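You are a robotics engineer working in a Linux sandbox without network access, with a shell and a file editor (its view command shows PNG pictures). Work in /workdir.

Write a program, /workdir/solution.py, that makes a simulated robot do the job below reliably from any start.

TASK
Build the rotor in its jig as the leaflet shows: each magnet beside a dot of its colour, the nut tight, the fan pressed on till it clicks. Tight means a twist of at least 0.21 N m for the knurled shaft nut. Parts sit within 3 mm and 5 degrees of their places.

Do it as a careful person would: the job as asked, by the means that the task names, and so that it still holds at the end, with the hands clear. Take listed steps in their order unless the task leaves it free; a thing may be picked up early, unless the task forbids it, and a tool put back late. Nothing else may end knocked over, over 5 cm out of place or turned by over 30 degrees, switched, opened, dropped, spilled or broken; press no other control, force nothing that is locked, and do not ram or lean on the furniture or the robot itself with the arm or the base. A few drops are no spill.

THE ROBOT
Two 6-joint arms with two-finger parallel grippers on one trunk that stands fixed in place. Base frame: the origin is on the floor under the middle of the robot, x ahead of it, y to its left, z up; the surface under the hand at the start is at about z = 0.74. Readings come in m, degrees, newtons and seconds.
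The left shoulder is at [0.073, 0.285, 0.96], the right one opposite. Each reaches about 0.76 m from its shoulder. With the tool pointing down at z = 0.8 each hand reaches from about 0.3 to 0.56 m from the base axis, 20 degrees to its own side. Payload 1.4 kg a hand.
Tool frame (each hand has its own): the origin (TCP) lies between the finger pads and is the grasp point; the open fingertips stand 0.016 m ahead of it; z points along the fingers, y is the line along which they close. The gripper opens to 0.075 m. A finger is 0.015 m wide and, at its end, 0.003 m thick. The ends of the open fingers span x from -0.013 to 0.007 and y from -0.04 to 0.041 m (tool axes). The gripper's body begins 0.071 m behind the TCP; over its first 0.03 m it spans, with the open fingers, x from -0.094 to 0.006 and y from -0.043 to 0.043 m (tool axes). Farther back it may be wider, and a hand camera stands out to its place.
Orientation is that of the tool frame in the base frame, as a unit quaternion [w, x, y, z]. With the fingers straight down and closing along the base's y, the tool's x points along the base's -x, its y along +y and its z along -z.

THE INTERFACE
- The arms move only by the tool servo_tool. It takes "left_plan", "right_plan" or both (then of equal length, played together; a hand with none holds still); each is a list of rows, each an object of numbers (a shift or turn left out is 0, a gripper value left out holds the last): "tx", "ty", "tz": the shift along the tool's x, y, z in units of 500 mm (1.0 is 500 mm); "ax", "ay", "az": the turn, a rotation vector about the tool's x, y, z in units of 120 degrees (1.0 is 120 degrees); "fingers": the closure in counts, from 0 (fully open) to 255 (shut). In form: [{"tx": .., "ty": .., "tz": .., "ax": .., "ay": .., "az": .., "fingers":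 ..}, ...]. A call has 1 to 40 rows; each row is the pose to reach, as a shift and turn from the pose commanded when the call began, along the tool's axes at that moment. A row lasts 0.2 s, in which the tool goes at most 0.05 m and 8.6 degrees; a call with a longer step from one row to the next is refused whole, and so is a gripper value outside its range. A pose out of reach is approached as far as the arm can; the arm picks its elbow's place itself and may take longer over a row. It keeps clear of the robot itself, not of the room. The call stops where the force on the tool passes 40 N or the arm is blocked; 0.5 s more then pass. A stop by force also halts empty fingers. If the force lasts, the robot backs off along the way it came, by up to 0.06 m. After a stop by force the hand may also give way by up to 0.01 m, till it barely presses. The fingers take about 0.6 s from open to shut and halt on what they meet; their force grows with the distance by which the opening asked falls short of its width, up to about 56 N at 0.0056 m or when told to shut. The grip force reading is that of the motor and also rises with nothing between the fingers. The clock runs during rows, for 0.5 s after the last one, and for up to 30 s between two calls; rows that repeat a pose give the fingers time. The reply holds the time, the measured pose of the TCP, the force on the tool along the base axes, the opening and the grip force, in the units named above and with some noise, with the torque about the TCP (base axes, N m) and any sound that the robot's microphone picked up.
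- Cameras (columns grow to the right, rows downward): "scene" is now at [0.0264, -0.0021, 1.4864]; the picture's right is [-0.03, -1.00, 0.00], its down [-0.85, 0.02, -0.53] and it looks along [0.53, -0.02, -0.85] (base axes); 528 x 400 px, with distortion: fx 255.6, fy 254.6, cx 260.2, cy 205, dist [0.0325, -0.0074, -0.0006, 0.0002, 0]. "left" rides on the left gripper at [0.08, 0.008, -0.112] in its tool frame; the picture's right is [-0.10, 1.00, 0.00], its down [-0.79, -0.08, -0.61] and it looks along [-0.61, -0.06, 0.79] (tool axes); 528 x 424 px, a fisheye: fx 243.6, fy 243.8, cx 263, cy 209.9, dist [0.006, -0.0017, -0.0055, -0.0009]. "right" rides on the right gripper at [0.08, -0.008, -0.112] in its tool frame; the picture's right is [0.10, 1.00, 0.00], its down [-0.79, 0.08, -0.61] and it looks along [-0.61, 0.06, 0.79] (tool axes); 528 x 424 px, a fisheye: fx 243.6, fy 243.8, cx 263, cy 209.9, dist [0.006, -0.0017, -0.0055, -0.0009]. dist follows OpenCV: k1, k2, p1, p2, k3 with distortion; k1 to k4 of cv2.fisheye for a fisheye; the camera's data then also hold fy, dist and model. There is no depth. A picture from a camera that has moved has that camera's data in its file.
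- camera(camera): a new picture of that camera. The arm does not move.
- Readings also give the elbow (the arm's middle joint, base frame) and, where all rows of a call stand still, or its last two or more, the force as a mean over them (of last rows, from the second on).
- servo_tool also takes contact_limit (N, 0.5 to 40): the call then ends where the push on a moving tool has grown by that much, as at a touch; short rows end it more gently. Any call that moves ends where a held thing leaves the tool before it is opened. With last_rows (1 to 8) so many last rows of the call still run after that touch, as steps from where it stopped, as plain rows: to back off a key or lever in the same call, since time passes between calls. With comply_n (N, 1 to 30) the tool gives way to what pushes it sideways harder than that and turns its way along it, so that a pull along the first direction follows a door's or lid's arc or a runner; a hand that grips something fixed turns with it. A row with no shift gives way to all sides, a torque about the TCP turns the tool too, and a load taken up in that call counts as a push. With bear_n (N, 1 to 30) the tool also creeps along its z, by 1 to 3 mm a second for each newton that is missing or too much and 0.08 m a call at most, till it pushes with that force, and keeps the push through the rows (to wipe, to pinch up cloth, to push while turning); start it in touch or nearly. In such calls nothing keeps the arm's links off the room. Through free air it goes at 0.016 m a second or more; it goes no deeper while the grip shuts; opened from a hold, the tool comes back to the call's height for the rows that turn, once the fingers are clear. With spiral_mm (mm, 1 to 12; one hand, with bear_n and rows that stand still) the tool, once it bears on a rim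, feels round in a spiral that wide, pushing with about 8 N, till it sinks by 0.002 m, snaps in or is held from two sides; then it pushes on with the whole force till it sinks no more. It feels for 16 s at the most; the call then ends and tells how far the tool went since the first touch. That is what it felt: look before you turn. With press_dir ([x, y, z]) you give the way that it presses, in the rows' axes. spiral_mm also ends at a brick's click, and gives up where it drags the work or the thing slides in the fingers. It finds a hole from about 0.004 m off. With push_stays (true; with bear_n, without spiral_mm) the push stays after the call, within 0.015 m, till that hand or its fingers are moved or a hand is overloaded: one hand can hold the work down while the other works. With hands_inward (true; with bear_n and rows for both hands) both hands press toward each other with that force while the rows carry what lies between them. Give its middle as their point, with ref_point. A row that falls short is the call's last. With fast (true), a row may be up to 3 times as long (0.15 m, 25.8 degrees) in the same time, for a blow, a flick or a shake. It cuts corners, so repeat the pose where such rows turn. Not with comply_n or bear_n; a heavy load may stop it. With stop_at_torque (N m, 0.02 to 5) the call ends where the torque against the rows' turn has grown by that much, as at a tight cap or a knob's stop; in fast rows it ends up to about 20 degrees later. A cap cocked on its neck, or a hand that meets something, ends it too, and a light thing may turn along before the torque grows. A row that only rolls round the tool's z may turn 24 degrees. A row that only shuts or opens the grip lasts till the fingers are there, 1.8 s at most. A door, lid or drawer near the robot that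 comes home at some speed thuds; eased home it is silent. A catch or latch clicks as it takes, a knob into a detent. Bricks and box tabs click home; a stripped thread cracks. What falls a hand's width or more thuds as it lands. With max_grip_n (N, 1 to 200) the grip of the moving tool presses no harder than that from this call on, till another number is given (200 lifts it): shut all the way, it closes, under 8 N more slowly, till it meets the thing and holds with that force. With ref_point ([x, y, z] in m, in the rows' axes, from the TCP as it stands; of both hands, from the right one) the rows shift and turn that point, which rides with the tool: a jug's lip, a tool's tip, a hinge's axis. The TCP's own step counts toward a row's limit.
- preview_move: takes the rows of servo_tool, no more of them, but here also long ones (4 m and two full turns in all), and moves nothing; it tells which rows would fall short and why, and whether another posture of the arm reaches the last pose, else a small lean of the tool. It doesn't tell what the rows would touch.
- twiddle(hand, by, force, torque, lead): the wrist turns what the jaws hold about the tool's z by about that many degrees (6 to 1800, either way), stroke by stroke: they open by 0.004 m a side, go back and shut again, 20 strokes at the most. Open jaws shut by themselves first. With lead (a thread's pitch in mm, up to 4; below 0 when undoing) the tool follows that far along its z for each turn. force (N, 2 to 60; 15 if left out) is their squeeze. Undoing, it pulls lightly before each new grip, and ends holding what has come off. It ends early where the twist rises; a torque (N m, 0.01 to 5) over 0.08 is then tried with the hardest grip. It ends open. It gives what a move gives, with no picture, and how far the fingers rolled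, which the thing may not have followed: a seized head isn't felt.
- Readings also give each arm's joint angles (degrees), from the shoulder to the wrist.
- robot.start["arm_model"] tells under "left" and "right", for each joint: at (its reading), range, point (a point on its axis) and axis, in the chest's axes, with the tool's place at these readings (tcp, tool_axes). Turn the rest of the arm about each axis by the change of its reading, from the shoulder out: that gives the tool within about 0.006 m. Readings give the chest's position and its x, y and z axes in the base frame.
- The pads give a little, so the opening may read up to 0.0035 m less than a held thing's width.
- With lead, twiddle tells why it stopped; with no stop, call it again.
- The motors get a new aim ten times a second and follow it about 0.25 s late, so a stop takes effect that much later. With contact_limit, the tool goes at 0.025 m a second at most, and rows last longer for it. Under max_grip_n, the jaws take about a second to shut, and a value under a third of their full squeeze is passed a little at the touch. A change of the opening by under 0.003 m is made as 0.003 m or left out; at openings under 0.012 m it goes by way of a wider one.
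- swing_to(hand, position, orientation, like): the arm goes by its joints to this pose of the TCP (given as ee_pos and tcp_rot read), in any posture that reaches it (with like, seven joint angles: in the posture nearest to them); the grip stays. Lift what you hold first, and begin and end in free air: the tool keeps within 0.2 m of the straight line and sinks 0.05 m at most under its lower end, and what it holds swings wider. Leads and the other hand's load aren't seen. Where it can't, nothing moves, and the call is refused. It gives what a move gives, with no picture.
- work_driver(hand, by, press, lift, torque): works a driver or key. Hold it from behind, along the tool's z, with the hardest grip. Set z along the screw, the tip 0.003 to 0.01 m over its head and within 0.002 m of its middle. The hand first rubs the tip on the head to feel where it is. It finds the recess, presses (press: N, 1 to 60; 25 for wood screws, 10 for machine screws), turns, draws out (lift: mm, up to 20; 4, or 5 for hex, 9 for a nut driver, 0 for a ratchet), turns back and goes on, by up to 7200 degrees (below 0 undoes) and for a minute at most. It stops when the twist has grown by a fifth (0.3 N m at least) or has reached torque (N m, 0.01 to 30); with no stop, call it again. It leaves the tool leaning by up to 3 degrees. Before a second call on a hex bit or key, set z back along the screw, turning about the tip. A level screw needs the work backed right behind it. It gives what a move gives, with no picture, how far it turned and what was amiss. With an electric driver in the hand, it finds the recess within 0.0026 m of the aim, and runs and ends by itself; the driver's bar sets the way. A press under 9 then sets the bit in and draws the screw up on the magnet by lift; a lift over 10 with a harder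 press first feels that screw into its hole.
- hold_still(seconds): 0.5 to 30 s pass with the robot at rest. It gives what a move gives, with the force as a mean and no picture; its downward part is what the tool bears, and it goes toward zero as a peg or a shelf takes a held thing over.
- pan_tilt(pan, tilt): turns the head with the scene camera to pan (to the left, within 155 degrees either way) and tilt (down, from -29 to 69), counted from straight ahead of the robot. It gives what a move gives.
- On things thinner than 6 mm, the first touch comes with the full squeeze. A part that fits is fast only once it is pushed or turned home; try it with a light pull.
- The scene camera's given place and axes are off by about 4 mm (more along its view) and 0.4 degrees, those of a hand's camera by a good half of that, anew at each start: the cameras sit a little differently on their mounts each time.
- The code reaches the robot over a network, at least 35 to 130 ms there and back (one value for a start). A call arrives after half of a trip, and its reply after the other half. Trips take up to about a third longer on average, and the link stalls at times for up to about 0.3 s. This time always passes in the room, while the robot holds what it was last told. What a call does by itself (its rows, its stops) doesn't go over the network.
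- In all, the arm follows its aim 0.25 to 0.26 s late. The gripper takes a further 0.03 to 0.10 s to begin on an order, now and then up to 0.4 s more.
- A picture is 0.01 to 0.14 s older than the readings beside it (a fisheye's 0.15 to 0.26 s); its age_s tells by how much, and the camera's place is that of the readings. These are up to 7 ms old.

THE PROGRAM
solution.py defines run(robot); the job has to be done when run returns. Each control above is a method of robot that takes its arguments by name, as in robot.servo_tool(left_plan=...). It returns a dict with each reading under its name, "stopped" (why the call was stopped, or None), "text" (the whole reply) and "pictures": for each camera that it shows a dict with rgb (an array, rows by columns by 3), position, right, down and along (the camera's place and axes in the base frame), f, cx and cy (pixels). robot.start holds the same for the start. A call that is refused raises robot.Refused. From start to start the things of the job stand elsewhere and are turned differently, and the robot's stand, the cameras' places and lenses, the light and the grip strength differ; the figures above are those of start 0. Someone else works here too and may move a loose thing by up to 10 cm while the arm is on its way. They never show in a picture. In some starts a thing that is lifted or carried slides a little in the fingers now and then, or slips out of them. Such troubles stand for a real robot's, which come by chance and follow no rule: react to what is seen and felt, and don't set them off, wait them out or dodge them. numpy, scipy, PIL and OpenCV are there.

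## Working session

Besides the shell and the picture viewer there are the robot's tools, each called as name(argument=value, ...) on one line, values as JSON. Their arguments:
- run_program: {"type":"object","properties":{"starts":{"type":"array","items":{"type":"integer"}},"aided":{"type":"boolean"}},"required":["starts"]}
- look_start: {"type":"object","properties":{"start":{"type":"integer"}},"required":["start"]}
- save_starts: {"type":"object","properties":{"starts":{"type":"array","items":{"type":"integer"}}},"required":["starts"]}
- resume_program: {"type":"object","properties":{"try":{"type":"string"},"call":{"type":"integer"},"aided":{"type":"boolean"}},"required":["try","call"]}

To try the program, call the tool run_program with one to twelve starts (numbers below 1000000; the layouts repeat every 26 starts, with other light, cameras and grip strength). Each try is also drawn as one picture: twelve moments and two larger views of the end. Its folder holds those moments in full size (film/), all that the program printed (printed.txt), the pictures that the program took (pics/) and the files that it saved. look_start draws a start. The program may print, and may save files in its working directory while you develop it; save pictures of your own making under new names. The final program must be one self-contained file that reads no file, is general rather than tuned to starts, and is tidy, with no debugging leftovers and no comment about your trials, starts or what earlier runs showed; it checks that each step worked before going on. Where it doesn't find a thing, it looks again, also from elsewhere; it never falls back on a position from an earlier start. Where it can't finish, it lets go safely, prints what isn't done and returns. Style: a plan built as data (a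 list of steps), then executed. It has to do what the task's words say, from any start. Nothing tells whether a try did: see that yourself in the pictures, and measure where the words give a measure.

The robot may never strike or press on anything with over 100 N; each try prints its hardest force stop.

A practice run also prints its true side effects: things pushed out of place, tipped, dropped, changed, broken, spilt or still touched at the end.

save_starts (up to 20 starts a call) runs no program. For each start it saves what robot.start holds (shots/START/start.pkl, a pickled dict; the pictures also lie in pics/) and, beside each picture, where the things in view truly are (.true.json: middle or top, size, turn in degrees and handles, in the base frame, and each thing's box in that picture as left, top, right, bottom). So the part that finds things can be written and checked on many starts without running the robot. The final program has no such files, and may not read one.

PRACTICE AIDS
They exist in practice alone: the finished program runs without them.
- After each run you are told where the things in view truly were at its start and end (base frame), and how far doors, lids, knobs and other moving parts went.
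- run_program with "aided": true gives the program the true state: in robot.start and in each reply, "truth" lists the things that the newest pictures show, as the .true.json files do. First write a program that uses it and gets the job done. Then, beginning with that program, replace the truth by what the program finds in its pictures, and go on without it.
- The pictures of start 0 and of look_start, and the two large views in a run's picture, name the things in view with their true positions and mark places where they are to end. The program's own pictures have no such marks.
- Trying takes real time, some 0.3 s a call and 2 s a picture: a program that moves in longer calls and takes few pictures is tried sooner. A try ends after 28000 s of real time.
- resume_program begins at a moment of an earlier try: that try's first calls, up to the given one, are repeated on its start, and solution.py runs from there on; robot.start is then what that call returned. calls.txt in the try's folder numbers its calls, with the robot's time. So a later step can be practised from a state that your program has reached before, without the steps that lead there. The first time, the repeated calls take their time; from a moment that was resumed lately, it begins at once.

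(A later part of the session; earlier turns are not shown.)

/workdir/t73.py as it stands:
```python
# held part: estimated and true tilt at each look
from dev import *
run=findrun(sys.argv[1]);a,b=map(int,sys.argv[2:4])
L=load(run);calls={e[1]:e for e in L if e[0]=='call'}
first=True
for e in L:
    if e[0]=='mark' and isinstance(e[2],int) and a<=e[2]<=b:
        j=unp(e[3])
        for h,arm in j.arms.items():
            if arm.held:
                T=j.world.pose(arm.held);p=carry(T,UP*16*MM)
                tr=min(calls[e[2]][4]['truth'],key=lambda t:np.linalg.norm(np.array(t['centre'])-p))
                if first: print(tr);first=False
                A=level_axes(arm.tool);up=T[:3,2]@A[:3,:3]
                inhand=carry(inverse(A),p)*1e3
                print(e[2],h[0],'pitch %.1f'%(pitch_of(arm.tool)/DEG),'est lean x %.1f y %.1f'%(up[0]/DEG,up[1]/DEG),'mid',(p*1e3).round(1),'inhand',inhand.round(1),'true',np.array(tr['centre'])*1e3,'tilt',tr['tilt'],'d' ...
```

```bash
cd /workdir && sed -i "s/calls\[e\[2\]\]\[4\]\[h+'_force'\]/j.rig.state[h+'_force']/" t73.py && python3 t73.py 054_start88 160 280;  python3 t73.py 054_start94 160 215
```

```text
{'name': 'red magnet', 'centre': [0.563, 0.152, 0.876], 'size': [0.016, 0.005, 0.032], 'yaw': -88.0, 'tilt': 0, 'foot_top_z': [0.86, 0.892]}
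165 l pitch 32.9 est lean x -1.8 y 0.2 mid [558.1 153.9 876.1] inhand [  0.4  -0.1 -12.6] true [563. 152. 876.] tilt 0 d [-4.8  2.1  0.1] F [2.4, -1.2, 1.1]
167 l pitch 31.2 est lean x -1.5 y -0.0 mid [558.7 151.8 847.7] inhand [  0.4  -0.  -12.8] true [564. 150. 848.] tilt 1 d [-5.2  1.9 -0.3] F [-0.1, 0.1, 1.2]
170 l pitch 29.4 est lean x 0.0 y -0.1 mid [557.1 150.4 842.6] inhand [  0.   -0.  -12.9] true [562. 149. 843.] tilt 3 d [-4.8  1.5 -0.4] F [-1.4, 0.3, 10.2]
173 l pitch 28.8 est lean x -0.8 y -0.2 mid [558.2 150.7 875.3] inhand [  0.2   0.  -13.2] true [563. 148. 876.] tilt 4 d [-4.8  2.8 -0.7] F [0.0, -0.2, -2.6]
175 l pitch 27.6 est lean x 0.2 y -0.1 mid [557.8 151.  846.6] inhand [ -0.1  -0.  -13.2] true [562. 149. 847.] tilt 5 d [-4.2  2.1 -0.4] F [-2.7, 1.3, -0.1]
178 l pitch 27.2 est lean x 0.9 y 0.2 mid [557.8 151.1 842.5] inhand [ -0.3  -0.1 -13.1] true [563. 149. 843.] tilt 5 d [-5.1  2.3 -0.5] F [-0.4, -1.1, 10.0]
181 l pitch 27.1 est lean x 0.2 y 0.1 mid [559.2 150.8 875. ] inhand [ -0.2  -0.  -13.2] true [564. 149. 875.] tilt 6 d [-4.7  1.9  0. ] F [2.8, -1.7, -1.2]
183 l pitch 27.2 est lean x -0.2 y 0.2 mid [562.2 149.9 848.1] inhand [ -0.2  -0.1 -13.2] true [567. 148. 848.] tilt 5 d [-4.7  2.   0.1] F [-3.6, 1.1, -0.3]
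188 l pitch 26.1 est lean x 0.8 y -0.2 mid [558.2 151.4 845.2] inhand [ -0.4   0.  -13. ] true [563. 149. 845.] tilt 7 d [-4.7  2.6  0.2] F [0.9, -0.5, 0.3]
195 l pitch 26.6 est lean x 0.3 y 0.0 mid [560.5 150.4 847.7] inhand [ -0.4  -0.1 -13. ] true [565. 148. 848.] tilt 6 d [-4.5  2.5 -0.3] F [0.2, 0.4, -0.1]
198 l pitch 26.3 est lean x 0.9 y 0.1 mid [559.1 151.  842.4] inhand [ -0.6  -0.1 -13. ] true [564. 149. 843.] tilt 7 d [-4.8  2.1 -0.6] F [0.1, 0.7, 9.9]
200 l pitch 26.7 est lean x 0.3 y 0.1 mid [559.5 150.8 842.4] inhand [ -0.5  -0.1 -13. ] true [564. 149. 843.] tilt 6 d [-4.5  1.9 -0.6] F [-2.3, -0.2, 12.6]
203 l pitch 26.3 est lean x 0.7 y -0.0 mid [559.7 151.1 874.4] inhand [ -0.6  -0.  -13.1] true [565. 149. 874.] tilt 7 d [-5.2  2.2  0.4] F [0.4, -0.2, -0.7]
205 l pitch 26.3 est lean x 1.3 y 0.0 mid [558.4 151.6 848.3] inhand [ -0.8   0.  -13. ] true [563. 149. 849.] tilt 7 d [-4.5  2.7 -0.7] F [-0.6, -0.1, 1.1]
207 l pitch 26.7 est lean x 1.0 y 0.0 mid [556.4 152.2 842.8] inhand [ -0.8  -0.  -12.9] true [562. 150. 843.] tilt 7 d [-5.6  2.4 -0.2] F [1.0, -0.6, 7.2]
210 l pitch 26.7 est lean x 0.5 y -0.0 mid [557.5 151.9 876.5] inhand [ -0.7   0.  -12.9] true [563. 150. 876.] tilt 7 d [-5.4  2.   0.5] F [-0.6, -0.7, -2.0]
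212 l pitch 26.6 est lean x 0.3 y -0.0 mid [559.3 151.4 848.5] inhand [ -0.7  -0.  -12.9] true [564. 149. 849.] tilt 7 d [-4.7  2.6 -0.5] F [-1.9, 0.2, 0.4]
215 l pitch 26.3 est lean x 1.2 y -0.1 mid [558.  151.8 842.6] inhand [ -1.    0.  -12.9] true [563. 150. 843.] tilt 7 d [-5.   1.9 -0.4] F [-0.3, -0.8, 9.3]
218 l pitch 26.6 est lean x 0.5 y -0.6 mid [559.  153.1 874.4] inhand [ -0.9   0.1 -12.9] true [564. 151. 874.] tilt 7 d [-5.   2.2  0.4] F [0.4, 0.2, -2.0]
220 l pitch 26.7 est lean x 0.9 y -0.4 mid [559.5 151.2 847.5] inhand [ -1.    0.1 -12.9] true [565. 149. 848.] tilt 7 d [-5.5  2.4 -0.5] F [0.2, -0.4, 1.1]
225 l pitch 26.8 est lean x 0.6 y -0.2 mid [558.2 150.  844.9] inhand [ -1.    0.  -12.8] true [564. 148. 845.] tilt 7 d [-5.7  2.2 -0.1] F [-0.6, 0.7, -1.8]
228 l pitch 26.8 est lean x 0.8 y -0.1 mid [559.1 149.4 847.6] inhand [ -1.1  -0.  -12.8] true [565. 147. 847.] tilt 7 d [-5.9  2.6  0.6] F [-0.9, 0.5, -0.7]
232 l pitch 27.1 est lean x 0.7 y -0.0 mid [558.7 150.  842.8] inhand [ -1.1  -0.  -12.8] true [564. 148. 843.] tilt 6 d [-5.2  2.1 -0.2] F [-1.5, 0.3, 4.7]
235 l pitch 26.8 est lean x 0.3 y -0.2 mid [557.8 150.3 876.9] inhand [ -1.1  -0.  -12.8] true [563. 148. 877.] tilt 7 d [-5.2  2.4 -0.1] F [0.5, 1.4, -2.6]
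237 l pitch 26.9 est lean x 0.6 y -0.1 mid [557.5 150.4 848.6] inhand [ -1.2  -0.  -12.8] true [563. 148. 848.] tilt 7 d [-5.4  2.5  0.6] F [-3.6, 1.2, -0.1]
240 l pitch 26.9 est lean x 0.7 y -0.1 mid [554.8 151.2 843. ] inhand [ -1.2  -0.  -12.7] true [560. 149. 843.] tilt 7 d [-5.2  2.3  0. ] F [-0.4, 1.1, 8.6]
243 l pitch 26.9 est lean x 0.4 y -0.2 mid [555.8 152.  876.4] inhand [ -1.2  -0.  -12.7] true [561. 150. 876.] tilt 7 d [-5.1  2.2  0.4] F [0.6, 1.2, -1.5]
245 l pitch 26.9 est lean x 0.3 y 0.1 mid [561.8 150.4 849.7] inhand [ -1.1  -0.1 -12.6] true [567. 148. 849.] tilt 7 d [-5.1  2.6  0.7] F [-0.9, -0.3, 0.7]
250 l pitch 26.4 est lean x 1.4 y 0.0 mid [561.  152.  846.8] inhand [ -1.5  -0.  -12.5] true [567. 150. 846.] tilt 7 d [-5.9  2.2  0.8] F [-1.8, 1.7, -0.2]
254 l pitch 27.2 est lean x 0.0 y -0.0 mid [561.4 151.8 842.5] inhand [ -1.2  -0.  -12.5] true [567. 150. 842.] tilt 7 d [-5.5  2.   0.5] F [0.4, -0.2, 8.3]
257 l pitch 26.5 est lean x 0.8 y -0.2 mid [559.2 152.  876.9] inhand [ -1.4   0.  -12.6] true [565. 150. 876.] tilt 7 d [-5.8  2.2  0.9] F [0.4, -0.1, -1.9]
259 l pitch 26.7 est lean x 0.2 y -0.1 mid [558.  152.2 850.6] inhand [ -1.3  -0.  -12.5] true [564. 150. 850.] tilt 7 d [-5.9  2.3  0.6] F [-0.1, 0.0, 0.3]
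261 l pitch 26.6 est lean x 0.6 y -0.2 mid [556.8 152.4 847.7] inhand [ -1.4   0.  -12.5] true [563. 150. 847.] tilt 7 d [-6.1  2.6  0.7] F [0.0, -0.1, 0.1]
267 l pitch 26.7 est lean x 0.8 y 0.1 mid [556.9 151.4 843.2] inhand [ -1.6  -0.1 -12.5] true [563. 149. 843.] tilt 7 d [-6.   2.6  0.2] F [-0.1, -0.4, 9.1]
270 l pitch 26.9 est lean x 0.3 y 0.1 mid [557.2 151.6 879.3] inhand [ -1.5  -0.  -12.7] true [563. 150. 879.] tilt 7 d [-5.8  1.8  0.3] F [-1.5, 0.1, -1.2]
272 l pitch 26.4 est lean x 1.2 y -0.1 mid [557.8 151.  847.9] inhand [ -1.7  -0.  -12.6] true [564. 149. 847.] tilt 8 d [-6.2  2.2  0.9] F [-3.8, 1.1, -0.4]
275 l pitch 26.8 est lean x 0.9 y 0.1 mid [556.3 150.4 843.2] inhand [ -1.6  -0.1 -12.5] true [562. 148. 843.] tilt 7 d [-5.6  2.6  0.2] F [-1.2, 0.2, 8.0]
280 l pitch 27.2 est lean x 0.3 y -0.2 mid [388.9  60.4 765.2] inhand [ -1.5   0.  -12.6] true [395.  58. 765.] tilt 7 d [-6.1  2.4  0.2] F [1.9, -1.4, -1.2]
{'name': 'blue magnet', 'centre': [0.523, -0.118, 0.845], 'size': [0.016, 0.005, 0.032], 'yaw': -30.0, 'tilt': 3, 'foot_top_z': [0.829, 0.861]}
161 r pitch 29.5 est lean x -0.5 y -0.4 mid [ 529.4 -115.4  844.9] inhand [  1.1   0.1 -12.5] true [ 523. -118.  845.] tilt 3 d [ 5.4 -4.4 -0.1] F [-2.9, -0.8, -0.3]
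166 r pitch 28.4 est lean x -0.3 y -0.1 mid [ 531.4 -116.6  846.3] inhand [  1.1   0.1 -12.7] true [ 525. -120.  847.] tilt 4 d [ 6.1 -3.9 -0.7] F [3.2, 1.2, 0.5]
168 r pitch 27.9 est lean x 0.2 y -0.1 mid [ 530.  -116.9  842.1] inhand [  0.8   0.  -12.7] true [ 523. -120.  843.] tilt 5 d [ 6.1 -4.6 -0.9] F [0.6, -0.9, 8.2]
171 r pitch 27.9 est lean x -0.9 y -0.0 mid [ 531.  -114.8  877.1] inhand [  1.    0.1 -12.9] true [ 524. -117.  878.] tilt 5 d [ 5.3 -5.1 -0.9] F [3.6, 0.5, 0.1]
173 r pitch 26.4 est lean x 0.1 y -0.2 mid [ 530.3 -117.4  846.6] inhand [  0.7   0.1 -12.9] true [ 523. -120.  847.] tilt 6 d [ 5.9 -5.1 -0.4] F [-4.3, -1.1, 1.2]
175 r pitch 26.2 est lean x -0.1 y 0.4 mid [ 531.6 -116.   847.5] inhand [  0.7  -0.  -13. ] true [ 525. -119.  848.] tilt 6 d [ 5.8 -4.3 -0.5] F [-3.6, -0.9, -0.3]
177 r pitch 25.8 est lean x 0.4 y 0.0 mid [ 531.6 -115.7  842. ] inhand [  0.5   0.  -12.8] true [ 525. -119.  843.] tilt 7 d [ 6.1 -4.2 -1. ] F [-3.4, -2.1, 3.3]
179 r pitch 26.2 est lean x 0.3 y 0.1 mid [ 531.5 -116.2  841.8] inhand [  0.4   0.  -12.7] true [ 525. -119.  842.] tilt 8 d [ 5.6 -4.3 -0.2] F [-2.6, -1.3, 12.2]
182 r pitch 26.3 est lean x -0.2 y -0.3 mid [ 530.2 -117.2  874.4] inhand [  0.4   0.  -12.9] true [ 523. -119.  875.] tilt 8 d [ 5.1 -5.4 -0.6] F [-0.4, -0.3, -0.4]
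184 r pitch 26.0 est lean x 0.2 y -0.3 mid [ 531.7 -116.6  848.4] inhand [  0.2   0.1 -12.9] true [ 525. -119.  849.] tilt 8 d [ 5.4 -4.7 -0.6] F [0.5, -0.3, 0.9]
188 r pitch 25.5 est lean x 0.8 y -0.0 mid [ 530.8 -117.8  841.9] inhand [  0.   -0.  -12.7] true [ 524. -121.  842.] tilt 8 d [ 6.  -4.4 -0.1] F [0.2, -0.1, 8.9]
190 r pitch 26.6 est lean x -0.2 y 0.2 mid [ 530.6 -117.8  841.8] inhand [  0.2  -0.1 -12.6] true [ 524. -120.  842.] tilt 7 d [ 5.1 -4.7 -0.2] F [-2.3, -1.9, 9.3]
193 r pitch 26.9 est lean x -0.6 y 0.4 mid [ 529.3 -116.9  873.9] inhand [  0.2  -0.1 -12.7] true [ 523. -119.  874.] tilt 7 d [ 4.9 -4.5 -0.1] F [0.2, 0.7, -1.4]
195 r pitch 26.3 est lean x 0.0 y -0.0 mid [ 530.5 -117.   848. ] inhand [  0.   -0.  -12.7] true [ 524. -119.  849.] tilt 8 d [ 4.9 -4.7 -1. ] F [-0.5, -0.1, 0.4]
198 r pitch 25.4 est lean x 0.9 y -0.4 mid [ 527.8 -119.6  842.2] inhand [ -0.2   0.  -12.5] true [ 521. -122.  842.] tilt 9 d [ 5.4 -4.9  0.2] F [0.2, -0.6, 11.2]
201 r pitch 26.2 est lean x -0.2 y 0.0 mid [ 529.5 -118.9  874.8] inhand [ -0.1  -0.1 -12.6] true [ 523. -121.  875.] tilt 8 d [ 5.  -4.7 -0.2] F [-0.1, 0.5, -2.2]
203 r pitch 26.0 est lean x -0.0 y -0.1 mid [ 530.9 -116.9  848. ] inhand [ -0.2  -0.1 -12.6] true [ 524. -119.  849.] tilt 8 d [ 5.1 -5.  -1. ] F [-1.2, -0.6, -0.1]
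206 r pitch 25.2 est lean x 1.0 y -0.2 mid [ 528.5 -116.5  842.4] inhand [ -0.5  -0.  -12.5] true [ 522. -119.  843.] tilt 9 d [ 5.2 -4.5 -0.6] F [-5.2, -2.0, 6.2]
209 r pitch 25.6 est lean x 0.6 y -0.0 mid [ 531.1 -116.1  874.6] inhand [ -0.4  -0.1 -12.5] true [ 524. -118.  875.] tilt 9 d [ 5.1 -5.3 -0.4] F [2.7, 0.8, -0.4]
211 r pitch 25.7 est lean x 0.3 y -0.1 mid [ 532.6 -116.3  846.7] inhand [ -0.4  -0.1 -12.5] true [ 526. -118.  847.] tilt 9 d [ 4.7 -5.  -0.3] F [0.0, 0.9, -0.3]
213 r pitch 25.5 est lean x 0.6 y -0.2 mid [ 531.4 -118.6  842.4] inhand [ -0.5  -0.1 -12.3] true [ 525. -121.  842.] tilt 9 d [ 5.2 -4.5  0.4] F [-4.0, -1.6, 5.7]
```

```bash
cd /workdir && cat sv.py && python3 sv.py 054_start88 165,173,205,207 60 7 both
```

```text
# sv.py run n,n,.. [half] [scale] [raw|before|both] [focus kind]
from dev import *
run=findrun(sys.argv[1]);ns=[int(a) for a in sys.argv[2].split(',')]
half=int(sys.argv[3]) if len(sys.argv)>3 else 100;scale=int(sys.argv[4]) if len(sys.argv)>4 else 3
mode=sys.argv[5] if len(sys.argv)>5 else 'after';focus=sys.argv[6] if len(sys.argv)>6 else None
ims=[]
for n,name,k,pic,b,a in looks(run):
    if n not in ns: continue
    w=unp(b if mode=='before' else a)
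    if name!='scene': w.note(name,pic.told@inverse(MOUNT[name]))
    v=w.view(name,pic)
    p=carry(w.pose([t for t in w.things if t.kind==focus][0]),np.array([0,0,.02])) if focus else carry(w.tool(name),np.array([0.01,0,.03])) if name!='scene' else w.things[2].base[:3,3]
    u=v.pixel(p)
    for m in (['raw','after'] if mode=='both' else [mode]):
        im=overlay(w.scene(),pic,v.camera,scale,bodies=[] if m=='raw' else None)
        im=cv2.getRectSubPix(im,(2*half*scale,2*half*scale),(int(u[0]*scale),int(u[1]*scale)))
        im=np.ascontiguousarray(im if name=='scene' else im[::-1,::-1]);cv2.putText(im,str(n),(5,20),0,.7,(0,255,255),2);ims.append(im)
mont(ims,'v/a.png',cols=min(len(ims),max(1,1500//(2*half*scale))))
```

```bash
cd /workdir && cat src/c_world.py
```

```text
# ---------------------------------------------------------------- what is known about the room

def spread(x, y, z, tip_x, tip_y, yaw):
    """Standard deviations of a pose, given in mm and degrees."""
    return np.r_[np.array([x, y, z]) * MM, np.array([tip_x, tip_y, yaw]) * DEG]


PLAY = DEG * np.array([0.14, 0.14, 0.17, 0.22, 0.22, 0.22])
BLOOM = 0.3   # pixels by which a body may look larger or smaller in a picture
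CREEP = spread(0.05, 0.05, 0, 0, 0, 0.1)
FAIR_SHARE, GOOD_SHARE = 0.33, 0.47


class Thing:
    """A rigid thing, whose pose is counted from the base or from the hand that holds it."""

    def __init__(self, kind, states):
        self.kind, self.shapes, self.states = kind, SHAPES[kind], states
        self.base, self.hand, self.upset = np.eye(4), None, False


class World:
    """A Kalman filter over the errors of the joints and cameras and over the poses of all things."""

    def __init__(self):
        self.mean, self.cover, self.things, self.spare = np.zeros(0), np.zeros((0, 0)), [], []
        self.offset = {hand: self.allot([2 * DEG] * 6) for hand in HANDS}
        self.sag = {hand: self.allot([0, 3 * DEG, 3 * DEG, 3 * DEG, 0, 0] + np.full(6, 1e-4)) for hand in HANDS}
        self.play = {hand: self.allot(PLAY) for hand in HANDS}
        self.mount = {hand: self.allot(spread(2, 1.5, 2.5, 0.2, 0.2, 0.2)) for hand in HANDS}
        self.head = self.allot(spread(3, 3, 4, 0.4, 0.4, 0.4))
        self.joints, self.width = {}, {}

    def allot(self, sigma):
        first = len(self.mean)
        self.mean = np.r_[self.mean, np.zeros(6)]
        self.cover = np.pad(self.cover, (0, 6))
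        self.cover[first:, first:] = np.diag(np.square(sigma))
        return slice(first, first + 6)

    def add(self, kind, T, sigma):
        thing = Thing(kind, self.spare.pop() if self.spare else self.allot(sigma))
        self.things.append(thing)
        self.put(thing, T, sigma)
        return thing

    def remove(self, thing):
        """Give up a thing; the next one to be added gets its states."""
        self.things.remove(thing)
        self.spare.append(thing.states)

    def put(self, thing, T, sigma, hand=None, about=None):
        """Forget where a thing was: it is now at T, and rides with hand if one is named."""
        thing.hand, thing.base = hand, inverse(self.tool(hand)) @ T if hand else T
        self.mean[thing.states], self.cover[thing.states], self.cover[:, thing.states] = 0, 0, 0
        self.doubt(thing, sigma, about)

    def doubt(self, thing, sigma, about=None):
        """Allow for an unknown move of a thing, along and about the axes of the pose about."""
        if about is not None and thing.hand:
            about = inverse(self.tool(thing.hand)) @ about
        about = pose(thing.base[:3, 3]) if about is None else about
        root = np.kron(np.eye(2), about[:3, :3])
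        root[:3, 3:] = np.cross(about[:3, :3].T, thing.base[:3, 3] - about[:3, 3]).T
        self.cover[thing.states, thing.states] += root * np.square(sigma) @ root.T

    def loosen(self, states, sigma):
        self.cover[states, states] += np.diag(np.square(sigma))

    def note(self, hand, reading):
        """Take in a new reading of the tool's pose; the play of a joint is forgotten as it turns."""
        q = joints_for(hand, reading)[0]
        travel = np.abs(q - self.joints.get(hand, q))
        kept = np.exp(-(travel + 0.3 * travel.mean()) / (8 * DEG))
        play = self.play[hand]
        self.mean[play] *= kept
        self.cover[play] *= kept[:, None]
        self.cover[:, play] *= kept
        self.loosen(play, PLAY * np.sqrt(1 - kept ** 2))
        self.joints[hand] = q

    def slope(self, hand, q):
        """How the true joint angles exceed the read ones, per unit of each state."""
        T, axes, points = forward(hand, q)
        weight = np.cross(carry(T, np.array([-0.044, 0, -0.11])) - points, -UP)
        out = np.zeros((6, len(self.mean)))
        out[:, self.offset[hand]] = out[:, self.play[hand]] = np.eye(6)
        out[:, self.sag[hand]] = np.diag((weight * axes).sum(1))
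        return out

    def reading_for(self, hand, T):
        """The pose that the arm reads when its tool truly is at T."""
        q = joints_for(hand, T)[0]
        return forward(hand, q - self.slope(hand, q) @ self.mean)[0]

    def place(self, hand, base, states, x):
        """The pose of something at the states x, and its steps per unit of each state."""
        T, J, axes = base if states is None else nudged(base, x[states]), np.zeros((6, len(x))), np.eye(3)
        if hand:
            slope = self.slope(hand, self.joints[hand])
            tool, joint_axes, points = forward(hand, self.joints[hand] + slope @ x)
            T, axes = tool @ T, tool[:3, :3]
            J = np.c_[np.cross(joint_axes, T[:3, 3] - points), joint_axes].T @ slope
        if states is not None:
            J[:, states] = np.kron(np.eye(2), axes)
        return T, J

    def tool(self, hand):
        return self.place(hand, np.eye(4), None, self.mean)[0]

    def pose(self, thing):
        return self.place(thing.hand, thing.base, thing.states, self.mean)[0]

    def camera(self, name, picture, x):
        if name == "scene":
            return self.place(None, picture.told, self.head, x)
        return self.place(name, MOUNT[name], self.mount[name], x)

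    def bodies(self, x):
        """Shapes, pose and steps of all things, and then of each hand's two fingers and palm."""
        out = [(thing.shapes, *self.place(thing.hand, thing.base, thing.states, x)) for thing in self.things]
        for hand in HANDS:
            for shapes, side in ((FINGERS[1], 1), (FINGERS[-1], -1), (PALM, 0)):
                out.append((shapes, *self.place(hand, pose([0, side * self.width[hand] / 2, 0]), None, x)))
        return out

    def scene(self, *but):
        left_out = [self.things.index(thing) for thing in but]
        return [body[:2] for k, body in enumerate(self.bodies(self.mean)) if k not in left_out]

    def standing(self, *but):
        return [(thing.shapes, thing.base) for thing in self.things if not thing.hand and thing not in but]

    def view(self, name, picture):
        return View(picture, self.camera(name, picture, self.mean)[0])

    def outline(self, name, picture, chosen, x):
        """The outline of the chosen bodies, and the pixels by which it moves per unit of each state."""
        bodies, (camera, steps) = self.bodies(x), self.camera(name, picture, x)
        outline = Outline([body[:2] for body in bodies], picture, camera, chosen)
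        J = -outline.lever(camera[:3, 3]) @ steps
        for k in chosen:
            mine = outline.body == k
            J[mine] += outline.lever(bodies[k][1][:3, 3])[mine] @ bodies[k][2]
        return outline, J

    def search(self, name, picture, chosen, x, cover):
        """Draw likely states at random, ever nearer the best so far, till the outline lies on edges."""
        outline, J = self.outline(name, picture, chosen, x)
        if len(J) < 12:
            return x
        values, vectors = np.linalg.eigh(cover)
        root = vectors * np.sqrt(np.maximum(values, 0))
        values, ways = np.linalg.eigh((J @ root).T @ (J @ root) / len(J))
        root, pixels = root @ ways[:, :-7:-1], np.sqrt(np.maximum(values[:-7:-1], 1e-12))
        width, random = 1.3 * pixels, np.random.default_rng(0)
        bodies, (camera, steps) = self.bodies(x), self.camera(name, picture, x)
        centre, own = bodies[chosen[0]][1][:3, 3], bodies[chosen[0]][2] * (len(chosen) == 1)
        relative = own - np.r_[steps[:3] + np.cross(steps[3:].T, centre - camera[:3, 3]).T, steps[3:]]
        best = np.zeros((1, 6))
        while width[0] > 1.2:
            draws = np.repeat(best, 3000 // len(best) if width[0] > 6 else 600 // len(best), 0)
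            draws[1:] += random.normal(size=draws[1:].shape) * width / pixels
            step = draws @ (relative @ root).T
            pivot = camera[:3, 3] if len(chosen) > 1 else centre
            moves = np.tile(np.eye(4), (len(step), 1, 1))
            moves[:, :3, :3] = turn(step[:, 3:])
            moves[:, :3, 3] = step[:, :3] + np.cross(step[:, 3:], pivot - centre) + pivot - moves[:, :3, :3] @ pivot
            score = outline.scores(moves, np.clip(width[0] / 5, 0.8, 3)) - 0.002 * (draws ** 2).sum(1)
            best, width = draws[np.argsort(-score)[:6]], np.minimum(width, width[0] / 3.5)
        return x + root @ best[0]

    def refine(self, name, picture, chosen, x, reaches):
        """Fit the states, and each body's bloom, to the edges near the outline.

        Gives the states, their covariance and the share of each body's outline that was met."""
        size, blooms = len(x), len(chosen)
        prior = block_diag(np.linalg.inv(self.cover), np.eye(blooms) / BLOOM ** 2)
        for reach in reaches:
            outline, J = self.outline(name, picture, chosen, x)
            if not len(J):
                return self.mean, self.cover, {}
            offset, quality = outline.measure(reach)
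            J = np.c_[J, outline.outward[:, None] * (outline.body[:, None] == chosen)]
            count = np.bincount(outline.body)[outline.body]
            trust, step = (quality > 0.15) / (0.3 + count / 150), np.zeros(size + blooms)
            for scale in (1.0, 0.5, 0.25, 0.25):
                weight = trust / (1 + ((offset - J @ step) / (scale * reach)) ** 2)
                info = prior + J.T @ (J * weight[:, None])
                step = np.linalg.solve(info, J.T @ (weight * offset) + prior[:, :size] @ (self.mean - x))
            x = x + step[:size]
        met = (quality > 0.15) & (np.abs(offset - J @ step) < 0.9)
        shares = {k: met[outline.body == k].mean() for k in chosen if (outline.body == k).sum() >= 10}
        return x, np.linalg.inv(info)[:size, :size], shares

    def observe(self, name, picture, fingers=False):
        """Learn from a picture. Gives, for each thing in view, the share of its outline that was met."""
        if name != "scene":
            self.note(name, picture.told @ inverse(MOUNT[name]))
        for thing in self.things:
            self.loosen(thing.states, CREEP)
        eye = self.camera(name, picture, self.mean)[0][:3, 3]
        near = [k for k, thing in enumerate(self.things) if thing.kind != "leaflet"
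                and np.linalg.norm(self.pose(thing)[:3, 3] - eye) < (1.5 if name == "scene" else 0.5)]
        steady = sorted((k for k in near if not self.things[k].hand), key=lambda k: self.things[k].kind != "jig")
        x = self.search(name, picture, steady, self.mean, self.cover) if len(steady) > 1 else self.mean
        for k in near:
            own = np.zeros_like(self.cover)
            states = self.things[k].states
            own[states, states] = self.cover[states, states]
            if np.trace(own[states, states][:3, :3]) > (0.8 * MM) ** 2 or self.things[k].hand:
                x = self.search(name, picture, [k], x, own)
        if fingers:
            first = len(self.things) + 3 * HANDS.index(name)
            near += [first, first + 1]
        x, cover, shares = self.refine(name, picture, near, x, (8, 5, 3, 2) if fingers else (4, 3, 2))
        good = [k for k in shares if shares[k] > FAIR_SHARE]
        if len(good) < len(shares):
            x, cover, _ = self.refine(name, picture, good, x, (2,))
        self.mean, self.cover = x, (cover + cover.T) / 2
        for thing in self.things:
            thing.base, self.mean[thing.states] = nudged(thing.base, x[thing.states]), 0
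        return {self.things[k]: share for k, share in shares.items() if k < len(self.things)}
```

View /workdir/v/a.png

```text
read_image /workdir/v/a.png failed: ret.returncode=1, ret.stderr=b'convert: the picture is 840x6720 pixels; each side may be at most 4096\n'
```

```bash
cd /workdir && python3 sv.py 054_start88 165,205,207 50 7 both
```

```text
(no output)
```

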